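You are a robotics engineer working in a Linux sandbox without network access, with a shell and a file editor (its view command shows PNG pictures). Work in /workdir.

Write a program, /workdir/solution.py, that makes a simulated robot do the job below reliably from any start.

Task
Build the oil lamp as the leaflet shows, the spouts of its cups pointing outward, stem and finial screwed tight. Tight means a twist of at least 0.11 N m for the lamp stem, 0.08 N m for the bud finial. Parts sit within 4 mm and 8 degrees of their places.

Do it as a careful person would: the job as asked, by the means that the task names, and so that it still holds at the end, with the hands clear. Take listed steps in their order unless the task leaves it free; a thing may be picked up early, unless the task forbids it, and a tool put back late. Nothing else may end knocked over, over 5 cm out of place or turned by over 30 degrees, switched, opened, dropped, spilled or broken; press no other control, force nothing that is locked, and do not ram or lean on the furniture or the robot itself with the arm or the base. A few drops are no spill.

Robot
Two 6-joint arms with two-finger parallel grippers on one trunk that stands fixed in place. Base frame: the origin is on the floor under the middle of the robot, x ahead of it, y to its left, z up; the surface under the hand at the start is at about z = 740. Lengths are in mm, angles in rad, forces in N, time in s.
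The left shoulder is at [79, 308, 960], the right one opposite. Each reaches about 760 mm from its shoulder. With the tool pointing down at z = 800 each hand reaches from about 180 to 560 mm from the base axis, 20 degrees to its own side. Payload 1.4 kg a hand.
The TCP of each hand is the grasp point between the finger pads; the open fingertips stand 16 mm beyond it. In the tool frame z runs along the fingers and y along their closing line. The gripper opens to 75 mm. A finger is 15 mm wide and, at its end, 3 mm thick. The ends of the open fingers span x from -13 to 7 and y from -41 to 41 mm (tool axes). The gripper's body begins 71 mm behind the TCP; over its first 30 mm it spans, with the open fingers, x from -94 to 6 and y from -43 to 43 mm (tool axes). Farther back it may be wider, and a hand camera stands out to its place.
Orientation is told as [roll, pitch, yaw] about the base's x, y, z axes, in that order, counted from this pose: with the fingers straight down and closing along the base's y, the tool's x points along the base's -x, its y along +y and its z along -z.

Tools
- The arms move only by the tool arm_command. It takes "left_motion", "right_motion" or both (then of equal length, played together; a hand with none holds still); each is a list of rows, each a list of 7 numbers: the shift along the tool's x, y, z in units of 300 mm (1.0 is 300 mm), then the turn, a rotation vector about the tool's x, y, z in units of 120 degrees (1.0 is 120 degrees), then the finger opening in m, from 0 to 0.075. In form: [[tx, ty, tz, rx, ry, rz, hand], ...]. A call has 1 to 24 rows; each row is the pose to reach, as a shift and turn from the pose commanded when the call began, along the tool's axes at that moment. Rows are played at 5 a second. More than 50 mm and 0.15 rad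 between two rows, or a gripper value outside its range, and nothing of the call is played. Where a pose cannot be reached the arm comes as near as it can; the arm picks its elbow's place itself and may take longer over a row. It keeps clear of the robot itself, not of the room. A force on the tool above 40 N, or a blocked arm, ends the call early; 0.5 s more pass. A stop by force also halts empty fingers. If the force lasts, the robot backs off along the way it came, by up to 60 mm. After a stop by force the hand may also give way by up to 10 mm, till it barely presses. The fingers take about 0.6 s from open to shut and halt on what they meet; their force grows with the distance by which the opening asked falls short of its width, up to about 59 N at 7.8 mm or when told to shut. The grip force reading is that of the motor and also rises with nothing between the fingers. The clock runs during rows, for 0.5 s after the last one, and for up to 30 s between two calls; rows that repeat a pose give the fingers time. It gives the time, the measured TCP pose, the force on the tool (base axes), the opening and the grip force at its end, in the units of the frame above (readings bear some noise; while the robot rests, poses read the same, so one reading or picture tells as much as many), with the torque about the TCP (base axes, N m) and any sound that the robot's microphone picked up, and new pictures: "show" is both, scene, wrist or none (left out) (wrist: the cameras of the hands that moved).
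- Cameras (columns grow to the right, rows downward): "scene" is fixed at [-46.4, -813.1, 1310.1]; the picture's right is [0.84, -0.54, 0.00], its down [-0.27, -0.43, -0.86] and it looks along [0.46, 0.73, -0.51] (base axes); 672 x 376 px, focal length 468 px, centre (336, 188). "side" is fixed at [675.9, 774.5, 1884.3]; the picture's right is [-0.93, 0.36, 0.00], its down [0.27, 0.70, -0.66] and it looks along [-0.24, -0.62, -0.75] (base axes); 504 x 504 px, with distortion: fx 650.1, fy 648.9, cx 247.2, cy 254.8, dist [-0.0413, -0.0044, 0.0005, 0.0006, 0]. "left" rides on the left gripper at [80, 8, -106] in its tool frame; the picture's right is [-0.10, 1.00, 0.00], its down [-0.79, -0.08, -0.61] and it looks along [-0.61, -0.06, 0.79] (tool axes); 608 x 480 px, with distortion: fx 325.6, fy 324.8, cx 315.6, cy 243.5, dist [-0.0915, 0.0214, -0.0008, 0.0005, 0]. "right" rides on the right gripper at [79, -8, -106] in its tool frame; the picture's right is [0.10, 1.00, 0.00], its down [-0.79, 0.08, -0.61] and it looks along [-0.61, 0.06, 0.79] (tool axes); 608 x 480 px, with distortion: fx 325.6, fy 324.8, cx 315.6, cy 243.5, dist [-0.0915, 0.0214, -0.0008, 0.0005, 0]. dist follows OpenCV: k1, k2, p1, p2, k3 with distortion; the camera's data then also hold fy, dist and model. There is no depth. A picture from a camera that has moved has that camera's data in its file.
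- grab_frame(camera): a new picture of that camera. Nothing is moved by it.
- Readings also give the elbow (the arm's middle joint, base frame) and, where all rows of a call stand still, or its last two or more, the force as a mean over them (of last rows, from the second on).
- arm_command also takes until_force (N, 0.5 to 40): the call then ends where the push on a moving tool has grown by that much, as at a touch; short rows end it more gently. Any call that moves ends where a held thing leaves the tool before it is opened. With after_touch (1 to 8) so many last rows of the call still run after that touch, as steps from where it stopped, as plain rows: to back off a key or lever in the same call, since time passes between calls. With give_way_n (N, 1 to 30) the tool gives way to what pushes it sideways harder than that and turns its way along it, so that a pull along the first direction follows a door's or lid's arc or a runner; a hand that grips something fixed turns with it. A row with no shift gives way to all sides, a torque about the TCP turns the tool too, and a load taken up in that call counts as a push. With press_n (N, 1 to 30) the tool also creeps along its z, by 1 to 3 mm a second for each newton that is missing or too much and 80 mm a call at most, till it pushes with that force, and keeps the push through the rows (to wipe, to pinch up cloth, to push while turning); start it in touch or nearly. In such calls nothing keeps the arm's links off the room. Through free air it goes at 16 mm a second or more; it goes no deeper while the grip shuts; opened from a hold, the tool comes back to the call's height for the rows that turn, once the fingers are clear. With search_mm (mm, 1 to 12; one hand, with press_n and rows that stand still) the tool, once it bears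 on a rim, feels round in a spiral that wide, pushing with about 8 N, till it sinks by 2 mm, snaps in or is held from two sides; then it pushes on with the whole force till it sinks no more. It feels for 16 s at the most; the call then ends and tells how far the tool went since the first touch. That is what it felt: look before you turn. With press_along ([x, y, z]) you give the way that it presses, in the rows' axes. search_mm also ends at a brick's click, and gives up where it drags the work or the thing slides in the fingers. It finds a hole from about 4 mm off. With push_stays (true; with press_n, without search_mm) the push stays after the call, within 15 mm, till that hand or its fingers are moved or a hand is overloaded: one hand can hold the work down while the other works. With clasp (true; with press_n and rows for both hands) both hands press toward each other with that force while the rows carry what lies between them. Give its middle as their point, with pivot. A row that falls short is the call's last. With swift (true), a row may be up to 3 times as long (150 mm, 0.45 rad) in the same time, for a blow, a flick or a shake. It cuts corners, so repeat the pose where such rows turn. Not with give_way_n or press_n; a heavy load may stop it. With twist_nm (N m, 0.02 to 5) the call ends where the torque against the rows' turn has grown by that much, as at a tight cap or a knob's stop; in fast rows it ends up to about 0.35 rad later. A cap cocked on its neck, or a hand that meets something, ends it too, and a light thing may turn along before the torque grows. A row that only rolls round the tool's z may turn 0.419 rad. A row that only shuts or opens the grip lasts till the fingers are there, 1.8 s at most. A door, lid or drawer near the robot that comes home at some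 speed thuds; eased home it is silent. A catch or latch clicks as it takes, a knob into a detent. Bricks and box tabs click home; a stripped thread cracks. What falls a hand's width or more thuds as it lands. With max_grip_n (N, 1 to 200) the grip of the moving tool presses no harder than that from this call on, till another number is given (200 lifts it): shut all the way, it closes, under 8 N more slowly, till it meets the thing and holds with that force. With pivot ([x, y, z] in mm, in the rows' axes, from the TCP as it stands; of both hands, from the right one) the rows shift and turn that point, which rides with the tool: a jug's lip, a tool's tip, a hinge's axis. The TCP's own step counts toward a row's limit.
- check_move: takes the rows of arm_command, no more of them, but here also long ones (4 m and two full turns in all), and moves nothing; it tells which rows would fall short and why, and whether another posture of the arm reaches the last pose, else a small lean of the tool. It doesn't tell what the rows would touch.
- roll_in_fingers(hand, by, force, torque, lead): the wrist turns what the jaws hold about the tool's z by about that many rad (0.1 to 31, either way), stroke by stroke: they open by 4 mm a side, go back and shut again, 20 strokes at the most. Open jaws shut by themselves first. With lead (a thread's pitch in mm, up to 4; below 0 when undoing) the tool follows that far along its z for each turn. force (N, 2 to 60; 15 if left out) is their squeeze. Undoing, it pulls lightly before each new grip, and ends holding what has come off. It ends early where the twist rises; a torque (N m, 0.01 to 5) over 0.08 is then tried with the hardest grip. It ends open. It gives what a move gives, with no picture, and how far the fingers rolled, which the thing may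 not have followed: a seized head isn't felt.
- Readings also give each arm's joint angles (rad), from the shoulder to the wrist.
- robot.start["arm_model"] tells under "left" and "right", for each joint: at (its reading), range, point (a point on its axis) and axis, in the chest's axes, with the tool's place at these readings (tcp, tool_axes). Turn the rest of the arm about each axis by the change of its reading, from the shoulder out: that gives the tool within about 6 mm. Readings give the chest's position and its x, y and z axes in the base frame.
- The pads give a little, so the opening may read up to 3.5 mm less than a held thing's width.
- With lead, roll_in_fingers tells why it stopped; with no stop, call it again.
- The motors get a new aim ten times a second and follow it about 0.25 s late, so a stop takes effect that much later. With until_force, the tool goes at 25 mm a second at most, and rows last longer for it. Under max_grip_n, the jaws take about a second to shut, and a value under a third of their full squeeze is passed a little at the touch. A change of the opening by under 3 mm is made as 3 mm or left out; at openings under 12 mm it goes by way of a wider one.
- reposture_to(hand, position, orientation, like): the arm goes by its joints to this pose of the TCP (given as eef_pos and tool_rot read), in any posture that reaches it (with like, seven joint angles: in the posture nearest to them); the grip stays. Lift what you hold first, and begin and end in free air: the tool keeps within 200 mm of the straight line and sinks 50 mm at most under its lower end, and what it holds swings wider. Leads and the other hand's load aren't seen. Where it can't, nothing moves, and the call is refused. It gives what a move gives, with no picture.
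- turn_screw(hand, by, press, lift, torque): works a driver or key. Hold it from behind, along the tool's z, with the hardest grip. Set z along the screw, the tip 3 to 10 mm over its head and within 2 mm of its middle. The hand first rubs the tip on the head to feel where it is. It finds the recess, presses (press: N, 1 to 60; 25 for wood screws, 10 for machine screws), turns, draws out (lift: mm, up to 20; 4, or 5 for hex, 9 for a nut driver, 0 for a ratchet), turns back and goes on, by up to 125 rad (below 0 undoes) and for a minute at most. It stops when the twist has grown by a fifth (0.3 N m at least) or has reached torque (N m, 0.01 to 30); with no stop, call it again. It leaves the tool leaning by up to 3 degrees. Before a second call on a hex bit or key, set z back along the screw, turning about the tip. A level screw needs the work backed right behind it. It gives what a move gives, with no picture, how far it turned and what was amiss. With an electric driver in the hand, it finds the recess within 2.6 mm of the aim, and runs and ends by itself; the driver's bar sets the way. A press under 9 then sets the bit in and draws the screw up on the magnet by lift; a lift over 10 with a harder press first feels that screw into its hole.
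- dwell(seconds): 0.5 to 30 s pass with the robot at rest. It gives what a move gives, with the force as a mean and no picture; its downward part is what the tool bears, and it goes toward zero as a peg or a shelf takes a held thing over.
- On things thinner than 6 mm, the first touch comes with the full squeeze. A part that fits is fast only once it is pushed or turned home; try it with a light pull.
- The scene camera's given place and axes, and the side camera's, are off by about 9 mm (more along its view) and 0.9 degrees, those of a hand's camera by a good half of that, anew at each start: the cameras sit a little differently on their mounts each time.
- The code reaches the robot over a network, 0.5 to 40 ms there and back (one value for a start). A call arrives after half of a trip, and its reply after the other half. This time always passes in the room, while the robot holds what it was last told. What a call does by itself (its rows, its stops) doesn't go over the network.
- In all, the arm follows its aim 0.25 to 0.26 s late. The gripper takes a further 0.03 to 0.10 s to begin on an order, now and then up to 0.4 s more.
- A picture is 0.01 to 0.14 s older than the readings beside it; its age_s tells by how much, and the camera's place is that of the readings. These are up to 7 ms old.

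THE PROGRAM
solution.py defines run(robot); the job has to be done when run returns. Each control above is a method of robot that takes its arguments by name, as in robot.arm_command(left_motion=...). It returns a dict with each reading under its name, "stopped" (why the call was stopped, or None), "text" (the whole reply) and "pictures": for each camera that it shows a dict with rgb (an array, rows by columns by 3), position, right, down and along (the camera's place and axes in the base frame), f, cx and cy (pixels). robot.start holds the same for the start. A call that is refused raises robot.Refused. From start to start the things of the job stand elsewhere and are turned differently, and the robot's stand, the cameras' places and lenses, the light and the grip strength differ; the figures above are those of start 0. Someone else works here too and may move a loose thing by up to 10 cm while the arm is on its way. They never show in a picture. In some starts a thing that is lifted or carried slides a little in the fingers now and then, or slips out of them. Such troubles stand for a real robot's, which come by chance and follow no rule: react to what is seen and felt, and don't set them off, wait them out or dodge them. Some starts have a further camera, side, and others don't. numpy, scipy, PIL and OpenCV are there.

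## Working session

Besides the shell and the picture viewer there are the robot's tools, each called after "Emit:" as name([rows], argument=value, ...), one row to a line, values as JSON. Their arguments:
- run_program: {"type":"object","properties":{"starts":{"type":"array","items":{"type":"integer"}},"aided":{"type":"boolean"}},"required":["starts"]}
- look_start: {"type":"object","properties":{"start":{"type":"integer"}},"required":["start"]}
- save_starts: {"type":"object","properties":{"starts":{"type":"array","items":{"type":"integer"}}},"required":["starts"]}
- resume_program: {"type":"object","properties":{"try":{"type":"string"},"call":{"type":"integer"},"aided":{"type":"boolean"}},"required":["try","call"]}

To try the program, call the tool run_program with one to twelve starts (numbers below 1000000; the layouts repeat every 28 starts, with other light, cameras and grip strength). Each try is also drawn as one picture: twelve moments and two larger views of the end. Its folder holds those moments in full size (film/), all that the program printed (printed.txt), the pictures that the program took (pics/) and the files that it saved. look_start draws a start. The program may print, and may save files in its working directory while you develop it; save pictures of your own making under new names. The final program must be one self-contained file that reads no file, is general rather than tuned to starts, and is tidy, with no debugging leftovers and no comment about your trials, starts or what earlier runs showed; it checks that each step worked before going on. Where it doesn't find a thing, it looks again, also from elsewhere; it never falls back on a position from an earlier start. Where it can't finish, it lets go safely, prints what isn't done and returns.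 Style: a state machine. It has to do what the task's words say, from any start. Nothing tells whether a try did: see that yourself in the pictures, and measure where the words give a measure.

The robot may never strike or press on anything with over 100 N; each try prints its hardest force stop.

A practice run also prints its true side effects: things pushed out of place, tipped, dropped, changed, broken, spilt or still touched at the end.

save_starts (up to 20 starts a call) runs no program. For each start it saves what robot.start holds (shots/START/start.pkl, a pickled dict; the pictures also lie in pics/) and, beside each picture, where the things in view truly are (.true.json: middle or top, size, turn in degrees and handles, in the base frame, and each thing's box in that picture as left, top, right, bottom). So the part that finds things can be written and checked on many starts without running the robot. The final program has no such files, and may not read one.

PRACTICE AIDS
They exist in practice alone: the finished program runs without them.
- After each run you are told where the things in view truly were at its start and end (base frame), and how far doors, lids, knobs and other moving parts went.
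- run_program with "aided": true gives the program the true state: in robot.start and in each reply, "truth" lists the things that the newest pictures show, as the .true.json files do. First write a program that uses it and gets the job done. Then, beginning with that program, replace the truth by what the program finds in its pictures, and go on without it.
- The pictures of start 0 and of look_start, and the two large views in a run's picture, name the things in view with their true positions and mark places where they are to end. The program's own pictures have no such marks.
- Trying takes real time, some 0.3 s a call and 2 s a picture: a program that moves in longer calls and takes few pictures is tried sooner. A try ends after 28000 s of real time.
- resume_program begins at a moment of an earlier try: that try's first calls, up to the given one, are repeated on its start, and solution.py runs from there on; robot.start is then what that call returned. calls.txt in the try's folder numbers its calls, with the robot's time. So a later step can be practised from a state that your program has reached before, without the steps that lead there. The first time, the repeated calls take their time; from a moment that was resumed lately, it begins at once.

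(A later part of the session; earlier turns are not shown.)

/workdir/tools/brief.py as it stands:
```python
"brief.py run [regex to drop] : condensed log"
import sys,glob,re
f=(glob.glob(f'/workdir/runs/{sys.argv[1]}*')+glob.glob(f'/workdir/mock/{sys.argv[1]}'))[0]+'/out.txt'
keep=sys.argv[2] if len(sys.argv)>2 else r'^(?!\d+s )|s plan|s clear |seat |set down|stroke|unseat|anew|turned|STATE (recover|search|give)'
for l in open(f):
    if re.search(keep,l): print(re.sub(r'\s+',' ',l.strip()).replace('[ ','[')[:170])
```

View /workdir/tmp/a.png

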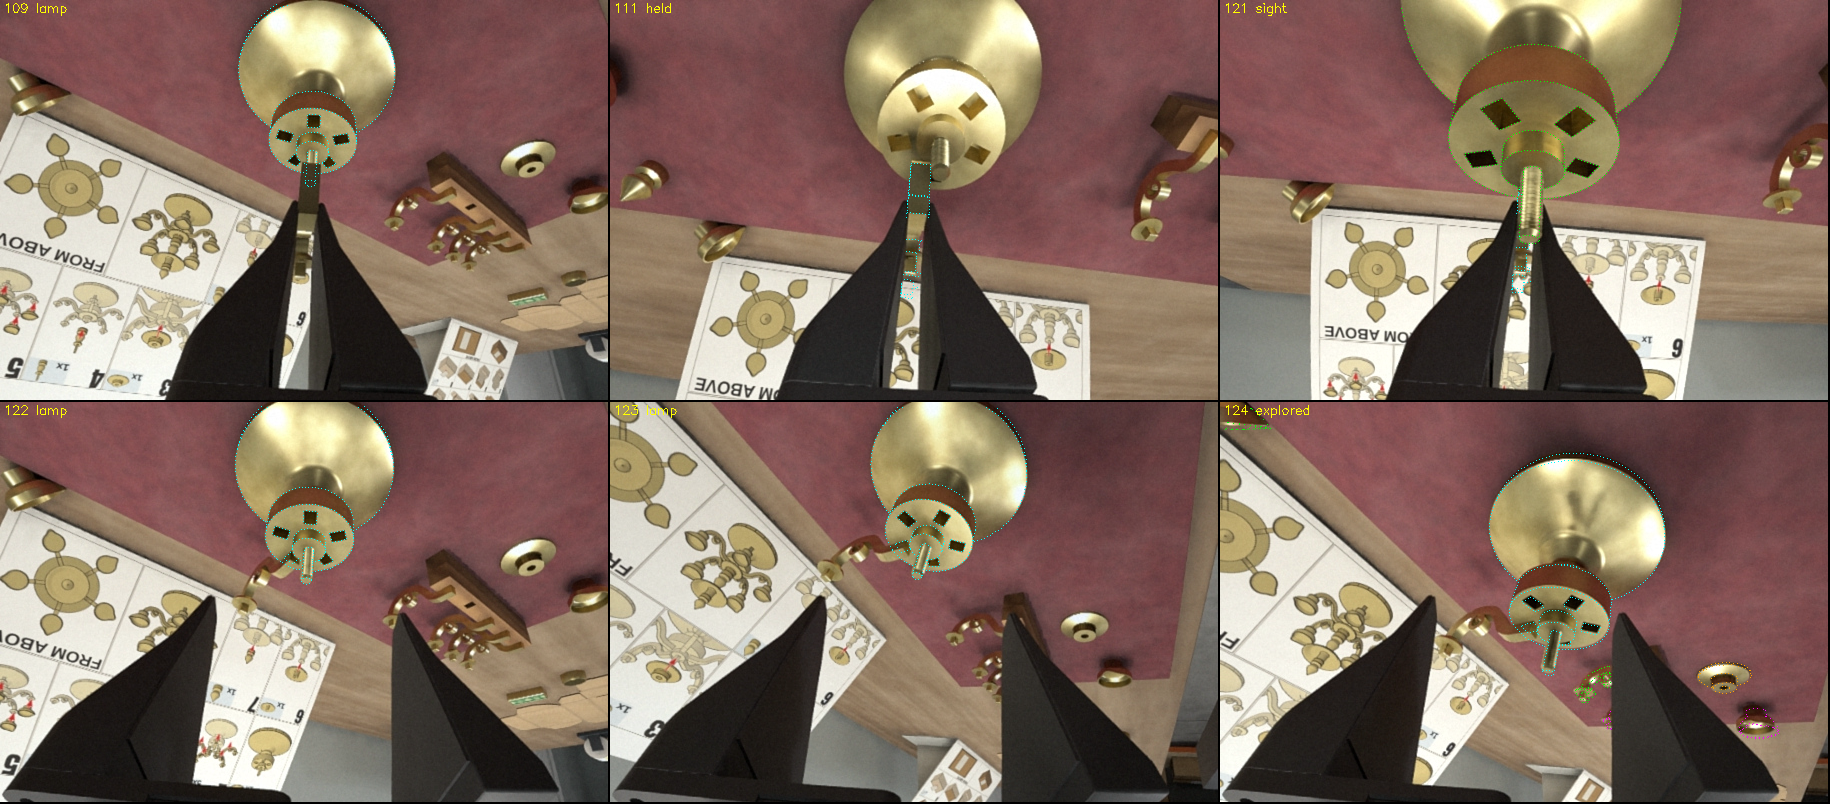

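```bash
cd /workdir && python tools/brief.py 048_start187 | cut -c1-170 | head -70; grep -n "stem" runs/048_start187/out.txt | head -40 | cut -c1-170
```

```text
49s clear cup [486.07 -478.71 763.98] 2.46 inf 4.46
52s set down cup right [508.57 -166.81 749. ] 0.00 0.16 44
64s anew#56 cup 0.54 [511.17 -167.83 763.33] 1.12
64s plan arm [581.4 -279.41 780.32] right True 0.00 0.29 0.01 0.18 0
64s seat arm right 4 0.06 0.00 10.26
65s plan arm [611.63 -249.88 780.07] right True 0.00 0.87 0.01 0.18 0
pick: the fingers missed the arm
66s STATE recover
68s plan arm [608.68 -248.94 780.86] right True 0.00 1.89 0.00 0.18 0
68s seat arm right 0 0.14 0.00 19.64
70s plan arm [640.82 -220.53 781.12] right False 0.00 2.19 0.01 0.18 0
71s set down arm right [292.8 -520.49 765.3 ] 10.00 0.42 14
73s plan arm [328.29 -495.86 768.68] right True 0.00 0.18 0.00 0.18 0
73s seat arm right 3 2.94 0.00 4.87
77s plan arm [670.89 -191.02 781.01] right False 0.00 3.29 0.19 0.24 0
78s set down arm right [250.72 -466.07 765.3 ] 10.00 1.36 15
79s plan arm [270.51 -498.02 769.35] right True 0.00 0.32 0.01 0.24 0
80s seat arm right 1 2.53 0.00 4.60
83s plan arm [700.75 -161.66 781.13] right False 0.00 9.07 0.05 2.50 0
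85s set down arm right [232.66 -490.26 774.46] 1.73 3.93 16
87s plan arm [265.46 -498.78 769.25] right True -72.00 1.64 0.00 2.50 0
87s stroke arm right 3.20 3.43 1.00
89s turned -78.00 [-0.38 1.93 -0. ] -66.13 [-7.63 4.93 0.74]
89s plan arm [265.46 -498.78 769.25] right True 0.00 0.50 0.00 0.50 0
90s seat arm right 2 4.77 0.00 0.32
92s plan collar [568.77 -68.48 755. ] right True 0.00 0.78 0.00 0.00 0
93s seat collar right 0 0.00 -180.00 21.43
96s plan stem [554.95 -502.88 754.53] left True 0.00 inf inf 0.00 0
plan: no hand can take the stem as it lies
96s STATE recover
100s STATE search
102s plan stem [555.04 -507.32 752.47] left True 0.00 inf inf 0.00 0
plan: no hand can take the stem as it lies
102s STATE recover
106s STATE search
108s plan stem [555.2 -507.79 752.68] left True 0.00 inf inf 0.00 0
plan: no hand can take the stem as it lies
108s STATE recover
112s STATE search
115s plan stem [555.06 -508.32 752.47] left True 0.00 inf inf 0.00 0
plan: no hand can take the stem as it lies
115s STATE recover
119s STATE search
121s plan stem [555.05 -507.36 752.6 ] left True 0.00 inf inf 0.00 0
plan: no hand can take the stem as it lies
121s STATE recover
125s STATE search
127s plan stem [555.21 -507.45 753.14] left True 0.00 inf inf 0.00 0
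plan: no hand can take the stem as it lies
127s STATE recover
131s STATE search
133s plan stem [554.9 -507.52 753.48] left True 0.00 inf inf 0.00 0
plan: no hand can take the stem as it lies
133s STATE give_up
Not done: 1 x stem not fitted; 5 x cup not fitted; 1 x dish not fitted; 1 x finial not fitted
REAL 552.1190009117126 RSS 280
80:48s part#46 stem 0.55 [ 554.95 -502.88  754.53] 104.26 112.27 778.73
396:96s plan stem [ 554.95 -502.88  754.53] left True 0.00 inf inf 0.00 0
397:plan: no hand can take the stem as it lies
405:101s retilt#166 stem 0.55 0.53 [ 554.74 -507.27  753.55] 103.49 -14.14
406:101s part#167 stem 0.55 [ 555.04 -507.32  752.47] 103.39 168.13 1316.81
410:102s plan stem [ 555.04 -507.32  752.47] left True 0.00 inf inf 0.00 0
411:plan: no hand can take the stem as it lies
420:107s retilt#172 stem 0.53 0.54 [ 554.92 -507.8   753.12] 103.56 -14.32
421:107s part#173 stem 0.53 [ 555.2  -507.79  752.68] 103.31 154.66 1325.31
425:108s plan stem [ 555.2  -507.79  752.68] left True 0.00 inf inf 0.00 0
426:plan: no hand can take the stem as it lies
436:113s part#178 stem 0.56 [ 555.06 -508.32  752.47] 103.20 172.74 1312.43
440:115s plan stem [ 555.06 -508.32  752.47] left True 0.00 inf inf 0.00 0
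441:plan: no hand can take the stem as it lies
450:120s retilt#183 stem 0.55 0.54 [ 554.94 -507.26  753.2 ] 103.27 -13.96
451:120s part#184 stem 0.55 [ 555.05 -507.36  752.6 ] 103.28 163.18 1320.51
455:121s plan stem [ 555.05 -507.36  752.6 ] left True 0.00 inf inf 0.00 0
456:plan: no hand can take the stem as it lies
466:126s retilt#189 stem 0.54 0.54 [ 554.95 -507.58  753.35] 103.60 -14.25
467:126s part#190 stem 0.54 [ 555.21 -507.45  753.14] 103.16 142.98 1303.12
471:127s plan stem [ 555.21 -507.45  753.14] left True 0.00 inf inf 0.00 0
472:plan: no hand can take the stem as it lies
481:132s part#195 stem 0.56 [ 554.9  -507.52  753.48] 103.36 149.16 1320.17
485:133s plan stem [ 554.9  -507.52  753.48] left True 0.00 inf inf 0.00 0
486:plan: no hand can take the stem as it lies
488:Not done: 1 x stem not fitted; 5 x cup not fitted; 1 x dish not fitted; 1 x finial not fitted
```

```bash
cd /workdir && cat src/55_looking.py
```

```text
# ---------------------------------------------------------------------------------------------
# Finding things
# ---------------------------------------------------------------------------------------------

SEEN, PLAIN = 0.4, 0.55
CLOSE = 310.0
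DIRECTIONS = spin(ROLLS[::2])


def upright_freedom(pose, middle, shifts, turns):
    """Likely small steps of a body along and round the base's axes."""
    return freedom(shifts, turns, shift(middle) @ frame(pose[:3, :3].T))


def turn_merits(view, shape, poses, others):
    """How well each of several turns of a nearly round shape agrees with the picture."""
    contours = [Contour(view, shape, pose, others) for pose in poses]
    return np.array([(agreement(*contour.edges(4), 0, 1.3) - 0.3).sum() if len(contour) else 0 for contour in contours])


def find_board(views, lamp):
    """Pose of the board, from the felt that the views show; the lamp's place refines it where the two agree."""
    foot = standing(lamp)[:3, 3]
    felt = np.concatenate([view.ground_of(blob, BOARD) for view in views for blob in blobs(view.materials.felt, 3000)])
    felt = thinned(felt[norm(felt - foot) < 520], 4)
    angles = heading(foot) + np.arange(-45, 45, 0.25) * DEG
    angle = angles[np.diff(np.percentile(toward(angles) @ felt[::5].T, [0.5, 99.5], axis=1), axis=0).argmin()]
    askew = wrap(lamp[2] - angle, SLOTS[1])
    axes = spin(angle + askew * (abs(askew) < 3 * DEG))
    low, high = np.percentile(apply(inv(axes), felt)[:, :2], [0.3, 99.7], axis=0)
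    free = np.maximum(BOARD_HALF - (high - low) / 2, 0) + 10
    middle = np.clip(apply(inv(axes), foot)[:2] - [10, 0], (low + high) / 2 - free, (low + high) / 2 + free)
    return axes @ shift(*middle, BOARD)


def find_leaflet(views, board):
    """The leaflet as (shape, pose): a sheet that leans back from the line where its paper meets the table."""
    paper = []
    for view in views:
        for blob in blobs(view.materials.white, 500):
            points = apply(inv(board), view.ground_of(blob, TABLE))
            points = thinned(points[(abs(points[:, :2] - [290, 0]) < [170, 450]).all(1)], 8)
            paper += [points] * (len(points) > 60)
    if not paper:
        return None
    paper = thinned(np.concatenate(paper), 4)
    turns = spin(np.arange(-40, 41) * DEG)
    depths = turns[:, :3, 0] @ paper.T
    fronts = np.percentile(depths, 0.4, axis=1)
    best = (depths < fronts[:, None] + 20).sum(1).argmax()
    along = (paper @ turns[best, :3, 1])[depths[best] < fronts[best] + 20]
    low, high = np.percentile(along, [1, 99])
    half = max(high - low, 2 * LEAFLET_WIDTH - (high - low) - 30) / 2 + 8
    edge = np.linspace([0, -half, 0], [0, half, 0], 12)
    sheet = loft([np.r_[edge[::-1], edge + 2 * X] + z * Z for z in np.linspace(0, 360, 10)])
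    return (Shape([sheet], brass=False),
            board @ turns[best] @ shift(fronts[best] - 2, (low + high) / 2, TABLE - BOARD) @ turn(LEAFLET_LEAN * Y))


class Looking:
    """Both hands at the bench. One works at a time, while the other waits at its side."""

    def __init__(self, robot):
        self.hands = [Hand(robot, "left"), Hand(robot, "right")]
        self.hands[0].partner, self.hands[1].partner = self.hands[::-1]
        self.bench = Bench()
        self.away = set()
        self.views, self.sightings, self.fingers, self.places = [], [], [], []

    def travel(self, hand, tool, hold=1):
        for other in self.hands:
            if other is not hand:
                self.park(other)
        self.away.discard(hand)
        for _ in range(2):
            hand.sync()
            hand.follow(*route(hand, tool, self.bench.obstacles()), hold=hold)
            hand.synced &= norm((hand.tool - tool)[:3, 3]) < 11
            if hand.synced:
                break
            note("again", None, [], step_of(inv(tool) @ hand.tool))  #DEV
        self.check_grip(hand)

    def park(self, hand):
        if hand not in self.away:
            side = np.sign(hand.shoulder[1])
            hand.sync()
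            pose = shift(hand.shoulder + [130, 215 * side, 1000]) @ spin(side * 55 * DEG) @ DOWN
            hand.follow(*route(hand, pose, self.bench.obstacles()), hold=0)
            self.away.add(hand)

    def check_grip(self, hand):
        if hand.part and hand.reading("opening") < 0.5 * hand.width:
            raise Interrupted(f"the {hand.part.kind.name} has slipped out of the fingers")

    def look_from(self, hand, tool):
        """A view from this tool pose, or from as near to it as the arm gets."""
        hand.asked = 0 if hand.part else OPEN
        with contextlib.suppress(OutOfReach):
            self.travel(hand, tool)
        view = hand.look()
        view.blockers += [(hand.part.kind.shape, view.tool @ hand.held)] if hand.part else []
        return view

    def outlooks(self, hand, targets, ranges, yaws, pitches, lowest=875):
        """Tool poses in free air from which the camera sees one of the targets."""
        targets = np.reshape(targets, (-1, 1, 1, 1, 3))
        azimuth = heading(targets - hand.shoulder)
        turns = turn(-toward(azimuth + np.pi / 2) * np.reshape(pitches, (-1, 1)) * DEG) @ spin(
            azimuth + np.reshape(yaws, (-1, 1)) * DEG) @ DOWN
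        camera = turns @ hand.mount()
        ray = unit(camera[..., :3, 2] - 0.3 * camera[..., :3, 1])
        tools = (shift(targets - camera[..., :3, 3] - ray * np.reshape(ranges, (-1, 1, 1, 1))) @ turns).reshape(-1, 4, 4)
        tools = tools[(tools[:, 2, 3] > lowest) & (hand.strain(tools) < 1.5)]
        return tools[self.bench.obstacles().clearance(tools, (hand_balls(hand) if hand.part else gripper_balls(OPEN))[::2], 40) > 35]

    # The lamp, which also serves to calibrate the arms

    def spot_lamp(self, view):
        """Best match of the lamp anywhere in a view."""
        body, materials = self.bench.lamp_body(), view.materials
        points = np.concatenate([apply(pose, shape.skin) for shape, pose in body])
        uneven = any(len(self.bench.fitted_of(kind)) % 5 for kind in (ARMS, CUPS))
        turns = np.arange(0, 360 if uneven else 72, 9 if self.bench.fitted else 24) * DEG
        best = Fit(None, 0, None, 0)
        for blob in blobs(grown(grown(materials.metal, -4), 4), 1500)[:4]:
            if materials.felt[grown(blob, 7) & ~grown(blob, 4)].mean() > 0.35:
                middle = view.ground_of(blob, BOARD + 30).mean(0)
                poses = standing(np.c_[np.tile(middle[:2], (len(turns), 1)), turns])
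                evidence = np.where(blob, 1, -0.7 * ~(materials.metal | materials.hidden)).astype(np.float32)
                for _ in range(2):
                    poses, merits = overlay(view, points, 4, poses, evidence, blob)
                for pose in poses[np.argsort(-merits)[:3]]:
                    nearer = np.r_[0.05 * apply(inv(pose), view.pose[:3, 3]), 0, 0, 0]
                    modes = np.c_[freedom(4, [0.06, 0.06, 0.15], shift(0, 0, 40)), nearer]
                    found = fit(view, body, pose, modes, searches=3)
                    if found.count > 120 and found.score > best.score:
                        best = found
        return best

    def see_lamp(self, view, doubt=2.0, turns=(0,)):
        """Corrects the lamp's pose, where it is about doubt mm off and has turned by about one of these degrees."""
        lamp, hand = self.bench.lamp, view.hand
        others = [(hand.part.kind.shape, view.tool @ hand.held)] if hand.part else []
        modes = freedom([doubt, doubt, 1], [0.004, 0.004, 0.012 * doubt], shift(0, 0, 70))
        fits = [fit(view, self.bench.lamp_body(), standing(place_of(lamp.pose) + angle * DEG * Z), modes, others,
                    1 + (doubt > 2)) for angle in turns]
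        found = fits[np.argmax([each.score - abs(angle) / 3000 for each, angle in zip(fits, turns)])]
        self.lamp_score = found.score  #DEV
        if doubt > 3 or found.score < SEEN: note("lamp", view, [(shape, found.pose @ M) for shape, M in self.bench.lamp_body()], found.score, found.count, step_of(inv(lamp.pose) @ found.pose))  #DEV
        if found.score < SEEN and doubt < 4:
            return self.see_lamp(view, 5, turns)
        unmoved = norm(apply(found.pose, 70 * Z) - apply(lamp.pose, 70 * Z)) < 2.5
        if found.score < SEEN - 0.1 - 0.07 * unmoved:
            raise Interrupted("the lamp is not where it was")
        lamp.pose = found.pose

    def see_fingers(self, view):
        """Measures the camera's seat by the fingers, which stand still in its pictures."""
        hand = view.hand
        if not hand.part and sum(who is hand for who, _, _ in self.fingers) < 3:
            (shape, tool), view.blockers = view.blockers[0], []
            found = fit(view, shape, tool, freedom([5, 5, 7], 0.6 * DEG, hand.mount()), searches=2)
            note("fingers", None, [], hand.name, found.score, step_of(inv(hand.given_mount) @ inv(found.pose) @ view.pose))  #DEV
            if found.score > 0.55:
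                self.fingers.append((hand, inv(view.pose) @ found.pose, whitening(found.information, freedom(0.3, 0.2 * DEG))))
                self.places = calibrate(self.hands, self.sightings, self.fingers, self.places)
            hand.locate(view)

    def overlook(self, hand, target, ranges=(330, 380, 430)):
        """A view of a place from well above it, if the hand has one."""
        tools = self.outlooks(hand, target, ranges, (-60, -30, 0, 30, 60), (0, 12, 24, 36), 930)
        return self.look_from(hand, tools[np.argmin(hand.strain(tools) + lean_of(tools @ DOWN))]) if len(tools) else None

    def find_lamp(self, hand=None):
        """Looks from ever wider round the front of the robot till the lamp shows; gives the hand that saw it."""
        spots = [(450, -60), (450, 60), (400, -330), (400, 330), (600, -200), (600, 200), (250, -560), (250, 560)]
        for x, y in ([self.bench.lamp.pose[:2, 3]] if self.bench.lamp else []) + spots:
            view = self.overlook(hand or self.hands[int(y < 0)], (x, y, BOARD))
            if not view:
                continue
            self.see_fingers(view)
            self.views.append(view)
            found = self.spot_lamp(view)
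            note("lamp?", view, [(shape, found.pose @ M) for shape, M in self.bench.lamp_body() if found.pose is not None], found.score, found.count)  #DEV
            if found.score > 0.45:
                self.bench.lamp = Part(BASES, standing(place_of(found.pose)))
                return view.hand
        raise Interrupted("the lamp's base is nowhere to be seen")

    def sight_base(self, hand, view, sure):
        """Adds a view of the base to the calibration."""
        lamp = self.bench.lamp
        found = fit(view, BASE, lamp.pose, freedom(3.5, 0.015, shift(0, 0, 50)), searches=2)
        if not sure or found.score < 0.45:
            found = max(found, self.spot_lamp(view), key=lambda each: each.score)
        note("base", view, [(BASE, found.pose)], hand.name, found.score, found.count, step_of(inv(lamp.pose) @ found.pose))  #DEV
        if found.score > 0.45 and found.count > 120:
            twist = heading((inv(lamp.pose) @ found.pose)[:3, 0])
            unturn = spin(wrap(twist, SLOTS[1]) - twist)
            pose, axes = found.pose @ unturn, np.kron(np.eye(2), unturn[:3, :3])
            aside, above = norm((pose - lamp.pose)[:2, 3]), abs(pose[2, 3] - BOARD)
            if aside > (15 + 2 * above if sure else 30 + 0.12 * norm((pose - view.pose)[:3, 3])):
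                self.places.append(place_of(pose))
            white = whitening(axes.T @ found.information @ axes, freedom(0.5, 0.15 * DEG, inv(pose) @ view.tool))
            self.sightings.append((hand, len(self.places) - 1, view.joints, inv(view.pose) @ pose, white))
            self.places = calibrate(self.hands, self.sightings, self.fingers, self.places)
            lamp.pose = standing(self.places[-1])

    def calibrate_hand(self, hand, count):
        """Looks at the base in postures that differ as much as they can."""
        tried = [sighting[2] for sighting in self.sightings if sighting[0] is hand]
        for _ in range(count + 4):
            seen = sum(sighting[0] is hand for sighting in self.sightings)
            if seen >= count:
                break
            tools = self.outlooks(hand, apply(self.bench.lamp.pose, 45 * Z), (200, 240, 290, 350, 430, 520),
                                  np.arange(-100, 101, 20), (-12, 0, 12, 24, 36), 905)
            if not len(tools):
                break
            joints = hand.joints_for(tools)[0]
            novelty = norm((joints[:, None] - (tried or [hand.joints + 9])) * [1.5, 1, 1, 1, 1, 0.5]).min(1)
            distance = norm((tools @ hand.mount())[:, :3, 3] - self.bench.lamp.middle)
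            merit = np.minimum(novelty, 1.2) - distance / 330 - 0.1 * norm(joints - hand.joints) - 0.2 * hand.strain(tools)
            view = self.look_from(hand, tools[merit.argmax()])
            tried.append(view.joints)
            self.see_fingers(view)
            self.sight_base(hand, view, seen >= 3)
            self.views.append(view)
        hand.calibrated = seen >= 4
        note("errors", None, [], hand.name, hand.errors[:6].tolist() and (hand.errors[:6] / DEG).round(2).tolist(), hand.errors[6:12], (hand.errors[12:16] / DEG), hand.errors[16:], self.places[-1] / [1, 1, DEG])  #DEV

    # The board and the loose parts

    def map_furniture(self):
        views = [view for view in self.views if view.hand.calibrated]
        for view in views:
            view.hand.locate(view)
        self.bench.board = find_board(views, self.places[0])
        self.bench.leaflet = find_leaflet(views, self.bench.board)
        note("board", None, [], step_of(self.bench.board), self.bench.leaflet and step_of(self.bench.leaflet[1]))  #DEV

    def missing(self, kind):
        known = self.bench.fitted + self.bench.loose + [hand.part for hand in self.hands if hand.part]
        return kind.count - sum(part.kind is kind for part in known)

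    def judge(self, view, kind, guess, others, doubt=3.0, tilt=0.03):
        """Fits a part; its merit tells how well its edges and its metal show, and that it stays above the table."""
        modes = upright_freedom(guess, kind.shape.centre, [doubt, doubt, 3], [tilt, tilt, max(tilt, 0.12)])
        found = fit(view, kind.shape, guess, modes, others, 2)
        if kind is CUPS and found.score > SEEN - 0.1:
            turns = found.pose @ spin(ROLLS)
            found = fit(view, CUP, turns[turn_merits(view, CUP, turns, others).argmax()], modes / 3, others, 0)
        points = apply(found.pose, kind.shape.skin)
        shown = view.sample(~view.materials.hidden, points).mean()
        metal = view.sample(view.materials.metal, points).mean() / max(shown, 0.7)
        above = np.interp(points[:, 2].min(), [TABLE - 22, TABLE - 10], [0, 1])
        return Part(kind, found.pose, found.score * min(metal / 0.7, 1) * above * (found.count > 25))

    def retilt(self, view, part, others):
        """Where a part matches badly, tries whether it leans some other way at the same place."""
        kind = part.kind
        if part.merit > PLAIN:
            return part
        leans = LEANS[lean_of(LEANS) < (70 if kind is CUPS else 30) * DEG] if len(kind.falls) else part.pose[None]
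        fits = [fit(view, kind.shape, guess, upright_freedom(guess, kind.shape.centre, 4, 0.15), others, 2)
                for guess in shift(part.middle - apply(leans, kind.shape.centre)) @ leans]
        fits.sort(key=lambda each: -each.score)
        other = max((self.judge(view, kind, each.pose, others, 2) for each in fits[:4]), key=lambda each: each.merit)
        note("retilt", view, [(kind.shape, other.pose)], kind.name, part.merit, other.merit, other.middle, lean_of(other.pose) / DEG, heading(other.pose[:3, 2]) / DEG)  #DEV
        return other if other.merit > part.merit + 0.05 else part

    def recognise(self, view, blob, unknown, others, any_way):
        """The part that explains a blob best; any_way also tries turns in which it could not rest on its own."""
        materials, guesses = view.materials, []
        blob = binary_fill_holes(blob) & (blob | ~materials.felt)
        evidence = np.where(blob, 1, np.where(materials.felt, -1, -0.5) * ~unknown).astype(np.float32)
        spot = np.median(view.ground_of(blob, BOARD + 12, 1), 0)
        spot[2] = self.bench.floor(spot)
        for kind in LEAFLET_ORDER:
            if self.bench.free_seats(kind):
                turns = (spin(ROLLS[::1 + (kind is CUPS)])[:, None] @ np.r_[kind.rests, kind.falls]).reshape(-1, 4, 4)
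                if any_way and self.missing(kind) > 0:
                    turns = np.r_[turns, frame(Rotation.random(1200 if kind is ARMS else 250, 1).as_matrix())]
                elif not any_way:
                    turns = turns[lean_of(turns) < 130 * DEG]
                if kind.round:
                    turns = turns[np.unique(np.round(8 * turns[:, :3, 2]), axis=0, return_index=True)[1]]
                poses, merits = overlay(view, kind.shape.fine_skin, 2, kind.resting(turns, spot), evidence, blob)
                merits *= np.where(lean_of(poses) > 130 * DEG, 0.9, 1)
                guesses += [(merits[k], kind, poses[k]) for k in np.argsort(-merits)[:12 if any_way else 3]]
        guesses.sort(key=lambda guess: -guess[0])
        best, most = None, -np.inf
        for cover, kind, pose in guesses[:20 if any_way else 7]:
            if cover > 0.6 * guesses[0][0] and norm(apply(pose, kind.shape.centre) - spot) < 90:
                level = (self.bench.floor(apply(pose, kind.shape.skin)) == spot[2]).all()
                for tilt in (0.03,) if level and not any_way else (0.03, 0.2):
                    part = self.judge(view, kind, pose, others, tilt=tilt)
                    mask = view.silhouette([(kind.shape, part.pose)])
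                    merit = part.merit + 0.5 * (evidence * mask).sum() / blob.sum() - 0.1 * tilt
                    points = apply(part.pose, kind.shape.skin)
                    afloat = abs((points[:, 2] - self.bench.floor(points)).min())
                    merit -= 0.12 * (lean_of(part.pose) > 130 * DEG) + 0.012 * max(afloat - 3, 0)
                    if merit > most:
                        best, most = part, merit
        return best and self.retilt(view, best, others)

    def enlist(self, part):
        """Adds a loose part to the known ones; of too many of a kind the least sure is dropped."""
        loose = self.bench.loose
        loose.append(part)
        if self.missing(part.kind) < 0:
            loose.remove(min((other for other in loose if other.kind is part.kind), key=lambda other: other.merit))

    def scan(self, view, any_way=False):
        """Brings the loose parts up to date with a view; gives the masks of what it hides and of unexplained metal."""
        bench, materials, eye = self.bench, view.materials, view.pose[:3, 3]
        hidden = materials.hidden | grown(view.silhouette(bench.lamp_shapes() + bench.furniture()), 4)
        for part in list(bench.loose):
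            points = apply(part.pose, part.kind.shape.skin)
            shown = view.sample(~hidden, points).mean()
            if shown > 0.5 and view.sample(grown(materials.metal, 3) & ~hidden, points).mean() < 0.35 * shown:
                note("gone", view, [(part.kind.shape, part.pose)], part.kind.name, part.middle)  #DEV
                bench.loose.remove(part)
        for seat in bench.board @ RACK_SEATS if self.missing(ARMS) > 0 else []:
            middle = apply(seat, ARM.centre)
            if norm(middle - eye) < CLOSE + 40 and all(norm(part.middle - middle) > 18 for part in bench.loose):
                part = self.judge(view, ARMS, seat, bench.shapes(), 4)
                for offset in ((-5, -7, 0), (-5, 7, 0), (5, 0, 0)) if part.merit < SEEN and bench.site is not None else ():
                    other = self.judge(view, ARMS, seat @ shift(offset) @ LEANING_ON_RACK, bench.shapes(), 5, 0.12)
                    part = max(part, other, key=lambda each: each.merit)
                note("rack", view, [(ARM, part.pose)], part.merit, step_of(inv(seat) @ part.pose))  #DEV
                if part.merit > SEEN:
                    self.enlist(part)
        rest = grown(grown(materials.metal & ~hidden, -1), 1)
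        for blob in blobs(rest, 60):
            for _ in range(3):
                known = grown(view.silhouette([(part.kind.shape, part.pose) for part in bench.loose]), 4)
                rest &= ~known
                piece = (blobs(blob & rest, 60) or [None])[0]
                if piece is None:
                    break
                spot = view.ground_of(piece, BOARD + 12, 1).mean(0)
                area = piece.sum() * (apply(inv(view.pose), spot)[2] / view.focal[0]) ** 2
                beside = any(norm(part.middle - spot) < part.kind.shape.radius + 4 for part in bench.loose)
                if area < (260 if beside else 110) or not self.in_region(spot):
                    rest &= ~piece
                    continue
                cut = np.pad(materials.hidden[2:-2, 2:-2], 2, constant_values=True)[grown(piece, 3) & ~piece].mean()
                if norm(spot - eye) > CLOSE or cut > 0.15:
                    break
                part = self.recognise(view, piece, hidden | known, bench.shapes(), any_way)
                if part: note("part", view, [(part.kind.shape, part.pose)], part.kind.name, part.merit, part.middle, lean_of(part.pose) / DEG, heading(part.pose[:3, 0]) / DEG, area)  #DEV
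                if not part or part.merit < SEEN:
                    break
                self.enlist(part)
        return hidden, rest

    def in_region(self, points):
        local = apply(inv(self.bench.board), points)
        return (abs(local[..., :2] - [50, 0]) < [240, 480]).all(-1)

    def explore(self, near=None, looks=24):
        """Looks over the bench, first round a given place, till all parts are known."""
        cells = apply(self.bench.board, np.mgrid[-175:286:15, -470:471:15, 12:13].reshape(3, -1).T)
        doubts = np.ones(len(cells)) if near is None else 0.05 + 20 * np.exp(-(norm((cells - near)[:, :2]) / 90) ** 2)
        tries, metal = np.zeros(len(cells)), np.zeros(len(cells), bool)
        targets = apply(self.bench.board, np.mgrid[-130:231:90, -420:421:105, 12:13].reshape(3, -1).T)
        choices = [(hand, tool) for hand in self.hands if hand.calibrated
                   for tool in self.outlooks(hand, targets, (215, 260, 330), (-70, -25, 25, 70), (-8, 8, 24))]
        sides = np.array([self.hands.index(hand) for hand, _ in choices])
        cameras = np.array([tool @ hand.mount() for hand, tool in choices])
        seen = apply(inv(cameras).astype(np.float32), cells.astype(np.float32))
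        across, down, distances = abs(seen[..., 0] / seen[..., 2]), seen[..., 1] / seen[..., 2], norm(seen)
        shows = (seen[..., 2] > 0) & (down > -0.66) & (across < 0.8) & ((down < -0.25) | (down < 0.2) & (across < 0.2))
        lamp = cKDTree(np.concatenate([apply(pose, shape.skin) for shape, pose in self.bench.lamp_shapes()])[::3])
        behind = np.flatnonzero(norm((cells - self.bench.lamp.middle)[:, :2]) < 190)
        for share in (0.15, 0.25, 0.35):
            between = cells[behind] + share * (cameras[:, None, :3, 3] - cells[behind])
            shows[:, behind] &= lamp.query(between, distance_upper_bound=16)[0] > 16
        for _ in range(looks):
            if not any(self.missing(kind) > 0 for kind in LEAFLET_ORDER):
                break
            sharp = np.clip((CLOSE - 15 - distances) / 50, 0, 1.5)
            gains = (shows * np.where(metal, sharp, 0.4 * (distances < 450) + 0.4 * sharp)) @ doubts
            gains *= np.where([hand in self.away for hand in self.hands], 0.4, 1)[sides]
            best = gains.argmax()
            if gains[best] < 0.3:
                break
            view = self.look_from(*choices[best])
            if near is None:
                self.views.append(view)
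                self.map_furniture()
            hidden, rest = self.scan(view, (tries[shows[best] & metal] >= 2).any())
            shown = view.sample(~hidden, cells) & (distances[best] < 450)
            found = view.sample(grown(rest, 5), cells)
            tries += shows[best]
            metal = found | metal & ~shown
            doubts = np.where(found, 40 * 0.4 ** tries, np.where(shown, 0, np.where(shows[best], 0.3, 1) * doubts))
            shows[best] = False
            note("explored", view, self.bench.shapes(), choices[best][0].name, gains[best], doubts.sum(), metal.sum(), [self.missing(kind) for kind in LEAFLET_ORDER])  #DEV
```

```bash
cd /workdir && python tools/nv.py 048_start187 3 1.0 0,0,608,400 46 167 178; cat src/50_bench.py; sed -n 1,121p src/27_kinds.py
```

```text
# ---------------------------------------------------------------------------------------------
# What stands where, and how a hand keeps clear of it
# ---------------------------------------------------------------------------------------------

BOARD_HALF = np.array([160.0, 370.0])
LEAFLET_WIDTH, LEAFLET_LEAN = 430.0, 24 * DEG
RACK = Shape([block(-13, 13, 101, 0, 36)], brass=False), shift(0, 250, 0)
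BOARD_EDGE = np.concatenate([np.linspace(a, b, 150) for a, b in zip(*(
    np.roll(rectangle(-BOARD_HALF[0] - 2, BOARD_HALF[0] + 2, BOARD_HALF[1] + 2, 0), k, 0) for k in (0, 1)))])
RACK_SEATS = [shift(-1, 166 + 42 * k, 36) @ turn(2 * DEG * Y) for k in range(5)]
LEANING_ON_RACK = turn(30 * DEG * Y) @ shift(-ARMS.tip)


class Part:
    """A part with its pose: in the base frame while it is loose, in the lamp's once it has a seat."""

    def __init__(self, kind, pose, merit=0.0):
        self.kind, self.pose, self.merit = kind, pose, merit
        self.seat, self.tight = None, False

    @property
    def middle(self):
        return apply(self.pose, self.kind.shape.centre)


class Bench:
    """The board with its rack, the leaflet, the lamp and the loose parts."""

    def __init__(self):
        self.board = self.lamp = self.leaflet = self.site = None
        self.fitted, self.loose = [], []

    def turned(self, angle):
        """The bench as it would be with the lamp turned."""
        other = copy.copy(self)
        other.lamp = Part(BASES, self.lamp.pose @ spin(angle))
        return other

    def on_board(self, points, margin=0):
        return (abs(apply(inv(self.board), points)[..., :2]) < BOARD_HALF - margin).all(-1)

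    def floor(self, points):
        return BOARD if self.board is None else np.where(self.on_board(points, -2), BOARD, TABLE)

    def grounding(self, part):
        """The shift that lays a loose part on its floor: by this much the arm's calibration errs at that place."""
        points = apply(part.pose, part.kind.shape.points)
        sunk = (self.floor(points) - points[:, 2]).max()
        return shift(0, 0, sunk if -4 < sunk < 10 else 0)

    def may_roll_off(self, part):
        lying = part.kind.thread > 0 and lean_of(part.pose) > 60 * DEG
        return lying and self.on_board(part.middle, -8) and not self.on_board(part.middle, 15)

    def pose_of(self, part):
        return self.lamp.pose @ part.pose if part in self.fitted else part.pose

    def fitted_of(self, kind):
        return {part.seat: part for part in self.fitted if part.kind is kind}

    def free_seats(self, kind):
        return [seat for seat in range(kind.count) if seat not in self.fitted_of(kind)]

    def bearer(self, kind, seat):
        """The arm that bears a cup's seat."""
        return self.fitted_of(ARMS).get(seat) if kind is CUPS else None

    def seat_pose(self, kind, seat):
        arm = self.bearer(kind, seat)
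        return self.lamp.pose @ (arm.pose @ ON_PEG if arm else kind.seats[seat])

    def lamp_body(self, *without):
        return [(BASE, np.eye(4))] + [(part.kind.shape, part.pose) for part in self.fitted if part not in without]

    def lamp_shapes(self, *without):
        shown = self.lamp and self.lamp not in without
        return [(shape, self.lamp.pose @ pose) for shape, pose in self.lamp_body(*without)] if shown else []

    def furniture(self):
        rack = [] if self.board is None else [(RACK[0], self.board @ RACK[1])]
        return rack + [self.leaflet] * bool(self.leaflet)

    def shapes(self, *without):
        return self.furniture() + self.lamp_shapes(*without) + [
            (part.kind.shape, part.pose) for part in self.loose if part not in without]

    def reserved(self):
        """Shapes that fill the lamp's way to its site, and the room that it will take there."""
        way = np.linspace(self.site, self.lamp.pose[:3, 3], int(norm(self.site - self.lamp.pose[:3, 3]) / 35) + 1, endpoint=False)
        return [(CROWN, shift(self.site))] + [(BASE, shift(spot)) for spot in way]

    def obstacles(self, *without, later=False):
        shapes = self.shapes(*without) + (self.reserved() if later else [])
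        edge = np.zeros((1, 3)) if self.board is None else apply(self.board, BOARD_EDGE)
        return Obstacles(np.concatenate([edge, *(apply(pose, shape.skin) for shape, pose in shapes)]), self.floor)


class Obstacles:
    def __init__(self, points, floor):
        self.tree, self.floor = cKDTree(points), floor

    def clearance(self, poses, balls, enough=25):
        """Least gap between balls that ride with each pose and anything else."""
        centres = apply(poses.reshape(-1, 4, 4), balls[:, :3])
        gaps = centres[..., 2] - self.floor(centres)
        for group in (balls[:, 3] < 12, balls[:, 3] >= 12):
            if group.any():
                near = self.tree.query(centres[:, group], distance_upper_bound=balls[group, 3].max() + enough)[0]
                gaps[:, group] = np.minimum(gaps[:, group], near)
        return np.minimum((gaps - balls[:, 3]).min(1), enough).reshape(poses.shape[:-2])


def hand_balls(hand):
    """Balls that fill a hand and the part that it holds."""
    balls = gripper_balls(hand.reading("opening") if hand.part else max(hand.asked, hand.reading("opening")))
    if hand.part:
        load = hand.part.kind.balls
        balls = np.r_[balls, np.c_[apply(hand.held, load[:, :3]), load[:, 3]]]
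    return balls


def effort(hand, tools, openings, obstacles, lift=30):
    """Cost of working at these tool poses, which are reached from behind and left upward."""
    shape = tools.shape[:-2]
    tools, openings = tools.reshape(-1, 4, 4), np.broadcast_to(np.minimum(openings, OPEN), shape).ravel()
    slant = abs(tools[:, 2, 1])
    costs = np.where(hand.calibrated & (slant < 0.45) & (tools[:, 2, 2] < -0.5), (slant / 0.2) ** 2, np.inf)
    for poses, weight in ((tools, 1), (tools @ shift(0, 0, -40), 0.3), (shift(0, 0, lift) @ tools, 0.3)):
        left = np.isfinite(costs)
        if left.any():
            costs[left] += weight * hand.strain(poses[left])
    for opening in np.unique(openings):
        balls = gripper_balls(opening)
        tips, fingers, body = balls[:, 2] >= -10, (balls[:, 2] < -10) & (balls[:, 2] > -70), balls[:, 2] <= -70
        for poses, group, least, wanted in ((tools, tips, -3, 3), (tools, fingers, -2, 10), (tools, body, 3, 22),
                                            (tools @ shift(0, 0, -36), slice(None), -1, 10),
                                            (shift(0, 0, 34) @ tools, slice(None), -1, 10)):
            left = np.isfinite(costs) & (openings == opening)
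            if left.any():
                gaps = obstacles.clearance(poses[left], balls[group], wanted)
                costs[left] += np.where(gaps > least, 2 * (1 - gaps / wanted) ** 2, np.inf)
    return costs.reshape(shape)


def blindness(eyes, target, obstacles):
    """Cost of camera places whose view of a low point is blocked."""
    points = target + np.linspace(0.1, 0.9, 25)[:, None] * (eyes[..., None, :] - target)
    gaps = obstacles.tree.query(points, distance_upper_bound=14)[0]
    gaps = np.where(points[..., 2] > target[2] + 30, gaps, 14).min(-1).clip(max=14)
    return np.where(gaps > 4, 4 * (1 - gaps / 14) ** 2, np.inf)


def waypoints(hand, pose, scattered):
    """Tool poses near a pose: raised and drawn in, and so many scattered at random."""
    inward = unit((hand.shoulder - pose[:3, 3]) * [1, 1, 0])
    plain = [up * Z + back * inward for up in (0, 25, 55, 100, 150, 210) for back in (0, 50, 110, 180, -60)][1:]
    steps = (RNG.normal(size=(scattered, 6)) + [0, 0, 0.7, 0, 0, 0]) * np.geomspace(15, 130, scattered)[:, None]
    return np.r_[shift(np.array(plain)) @ pose, shift(steps[:, :3]) @ pose @ turn(0.003 * steps[:, 3:])]


def route(hand, goal, obstacles):
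    """Joint angles that lead to a tool pose round the obstacles, and the pace that suits their clearance."""
    balls = hand_balls(hand)
    ends = np.array([hand.tool, goal])
    at_ends = obstacles.clearance(ends, balls)

    def clear(tools):
        away = norm(apply(tools, balls[::12, :3])[:, None] - apply(ends, balls[::12, :3])).max(-1)
        wanted = np.minimum(margin, (at_ends - 2 + margin / 88 * away).min(1))
        return (np.isfinite(hand.strain(tools)) | (away.min(1) < 25)) & (obstacles.clearance(tools, balls) >= wanted)

    for margin, scattered, pace in ((22, 0, 40), (12, 40, 22), (5, 80, 10)):
        vias = np.concatenate([waypoints(hand, end, scattered) for end in ends])
        nodes = hand.joints_for(np.r_[ends, vias[np.isfinite(hand.strain(vias)) & clear(vias)]])[0]
        lengths = norm((nodes[:, None] - nodes) * [400, 400, 300, 150, 100, 30]) + 30
        free = functools.cache(lambda a, b: clear(hand.tool_at(np.linspace(nodes[a], nodes[b], int(lengths[a, b] / 12) + 1))).all())
        for _ in range(500):
            onward, path = dijkstra(lengths, indices=1, return_predecessors=True)[1], [0]
            while onward[path[-1]] >= 0:
                path.append(onward[path[-1]])
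            blocked = next((leg for leg in zip(path, path[1:]) if not free(*leg)), None)
            if not blocked:
                break
            lengths[blocked] = lengths[blocked[::-1]] = np.inf
        if path[-1] == 1 and not blocked:
            if margin < 22: note("route", None, [], margin, len(path), _)  #DEV
            return nodes[np.repeat(path, 2)[2:-1]], pace
    __import__("pickle").dump((hand.name, hand.errors, ends, balls, obstacles.tree.data), open("noway.pkl", "wb"))  #DEV
    raise OutOfReach("no free way for the arm")

DOWN = np.diag([-1.0, 1.0, -1.0, 1.0])
ROLLS = np.arange(-180, 180, 15) * DEG
BRASS_WEIGHT = 8.3e-5


def standing(place):
    """Pose of the base on the board, from its place (x, y, turn)."""
    return shift(place * [1, 1, 0] + BOARD * Z) @ spin(place[..., 2])


def place_of(pose):
    return np.r_[apply(pose, 70 * Z)[:2], heading(pose[:3, 0])]


def hold(point, pitch, beyond):
    """Tool pose in a part's frame, leaning toward -x, with the fingertips so far beyond the point.

    The camera is on the tool's lower side where the pitch (in degrees) is above 0, else on its upper side.
    """
    return shift(point) @ spin(np.pi * (pitch < 0)) @ turn(-pitch * DEG * Y) @ DOWN @ shift(1.5, 0, beyond - 16)


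def holds_above(point, width, drop, pitches):
    """Holds whose lowest fingertip corner stays that far under the point: (pose, width, cost in fitting)."""
    return [(hold(point, p, min(drop, (drop - 6.3 * abs(np.sin(p * DEG))) / np.cos(p * DEG))), width, (p / 25) ** 2)
            for p in pitches]


def holds_across(point, width, pitches):
    """Holds on a part that lies on its side.

    The steeper ones serve only to lay it elsewhere. A camera on the upper side looks along the part and sees it badly.
    """
    return [(hold(point, side * p, 6.5), width, cost if p < 50 else np.inf)
            for p in pitches for side, cost in ((1, 1.5), (-1, 7))]


def pan_holds():
    """Holds across an arm's pan, for an arm that lies on its side or stands far off."""
    slants = [(90, side * p) for p in (32, 39, 46, 62, 78, 100) for side in (1, -1)] + [(30, 51), (30, 56)]
    return [(shift(PEG_AT, 0, 4.6) @ spin(way * azimuth * DEG) @ hold((0, 0, 0), p, 7), 22, 2.5 if abs(p) < 50 else np.inf)
            for azimuth, p in slants for way in (1, -1)]


def tipped(*leans):
    return turn(np.multiply.outer(leans, Y) * DEG)


class Kind:
    """A kind of part: its seats on the lamp, how it may lie, and the holds that the fingers can take on it.

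    From the mouth of its seat the part's tip sinks by depth, of which thread is screwed; below home it is in.
    Rests are the turns in which it can be set down, and falls those in which it may be found besides.
    Rolls are the turns of a hold round the part's axis, with their costs; without them the part is round.
    The waist is the height of a place on the axis that can be gripped from any side while the part lies.
    """

    def __init__(self, name, shape, holds, seats=(), depth=0, thread=0, tip=(0, 0, 0), rests=(), falls=(), rolls=None,
                 waist=None):
        self.name, self.shape, self.waist = name, shape, waist
        self.seats, self.rests, self.falls = (np.reshape(poses, (-1, 4, 4)) for poses in (seats, rests, falls))
        self.count, self.depth, self.thread, self.tip = len(self.seats), depth, thread, np.array(tip, float)
        self.home = min(thread + 3, (thread + depth) / 2)
        self.holds, self.widths, self.hold_costs = map(np.array, zip(*holds))
        self.round = rolls is None
        self.rolls, self.roll_costs = (ROLLS, 0 * ROLLS) if self.round else map(np.array, rolls)
        self.grasps = spin(self.rolls)[None] @ self.holds[:, None]
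        self.balls = np.insert(thinned(shape.skin, 10), 3, 4, axis=1)
        self.weight = abs(np.linalg.det(shape.points[shape.faces]).sum()) / 6 * BRASS_WEIGHT

    def tip_offset(self, pose):
        """How far the tip is from its place, for a pose in the seat's frame."""
        return apply(pose, self.tip) - self.tip

    def resting(self, turns, spots):
        """Poses with these turns in which the part's middle is over the spots and it touches their level."""
        lowest = (turns[..., 2, :3] @ self.shape.points.T).min(-1)
        middle = apply(turns, self.shape.centre)
        return shift(spots - middle * [1, 1, 0] - lowest[..., None] * Z) @ turns


PITCHES, STEEP, ACROSS = (0, 5, 10, 15, 20, 25, 30, 38), (0, 8, 16, 24, 32, 42), (40, 44, 48, 70, 90, 110, 122)
BASES = Kind("base", BASE, holds_above((0, 0, 70), 60, 8, PITCHES + (46,)))
ARMS = Kind("arm", ARM, holds_above((5.5, 0, 6), 8.2, 4.5, PITCHES + (46,)) + pan_holds(),
            spin(SLOTS) @ shift(SLOT_RADIUS, 0, HUB_TOP), 15.4, tip=(0, 0, -15.5),
            rests=[*tipped(-2.5) @ turn(np.outer([1, -1], X) * 78.5 * DEG), *tipped(-10)], rolls=([0.0], [0.0]))
COLLARS = Kind("collar", COLLAR, holds_above((0, 0, 14), 25, 7.5, PITCHES + (-15, -30, 46)), shift(0, 0, 86.8), 26.2,
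               rests=tipped(0), falls=tipped(180))
STEMS = Kind("stem", STEM, holds_above((0, 0, 29), 23.6, 10, STEEP) + holds_across((0, 0, 29), 23.6, ACROSS),
             shift(0, 0, 102.8), 10.2, 4, rests=tipped(0, 92.7), waist=29)
CUPS = Kind("cup", CUP,
            holds_above((0, 0, 24), 42, 11, PITCHES + (-15, -30, -38)) + holds_across((0, 0, 23), 42, (48, 65, 90)),
            ARMS.seats @ ON_PEG, 8.6, rests=tipped(0, 62),
            falls=[*tipped(62) @ spin(np.array([-45, 45, -100, 100, 180]) * DEG), *tipped(180)],
            rolls=(ROLLS, 0.3 * np.sin(ROLLS) ** 2 + 8 * np.sin(ROLLS) ** 8), waist=21)
DISHES = Kind("dish", DISH, holds_above((0, 0, 18), 18.3, 11, PITCHES + (-15, -30, 46)), shift(0, 0, 160), 32.8,
              rests=tipped(0), falls=tipped(165))
FINIALS = Kind("finial", FINIAL, holds_above((0, 0, 17), 22, 13, STEEP) + holds_across((0, 0, 21), 22, ACROSS),
               shift(0, 0, 184), 8.6, 5.5, rests=tipped(0, 90), waist=21)
LEANS = np.array([spin(k * 2 * np.pi / count) @ tipped(lean)[0]
                  for lean, count in ((0, 1), (22, 6), (45, 10), (68, 12)) for k in range(count)])
SLANTS = spin(ROLLS)[:, None] @ np.array([hold((0, 0, 0), p, 6.5) for p in (-43, -36, -25, 0, 25, 36, 43, 46, 48)])
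LEAFLET_ORDER = (ARMS, COLLARS, STEMS, CUPS, DISHES, FINIALS)


@functools.lru_cache(64)
def gripper_balls(opening):
    """Balls (x, y, z, radius) that fill the gripper, its camera and the wrist."""
    balls = []
    for z in (14, 8, 1, -8, -19, -32, -47, -58):
        _, front, back, thick, relief = (np.interp(z, FINGER[:, 0], column) for column in FINGER.T)
        radius = max(thick / 2, 2)
        count = int((front - back) / (2 * radius + 4)) + 1
        for x, r in np.linspace([front - radius, radius], [back + min(radius, 4), min(radius, 4)], count + 1):
            balls += [(x, side * (opening / 2 + relief + r), z, r) for side in (1, -1)]
    balls += [(x, y, -87, 20) for x in (-76, -44, -12) for y in (-36, 0, 36)]
    balls += [(-44, 0, -125, 36), (-44, 0, -180, 38), (-44, 0, -235, 50), (15, 0, -120, 14), (48, 0, -120, 14),
              (87, 0, -116, 21)]
    return np.array(balls)
```

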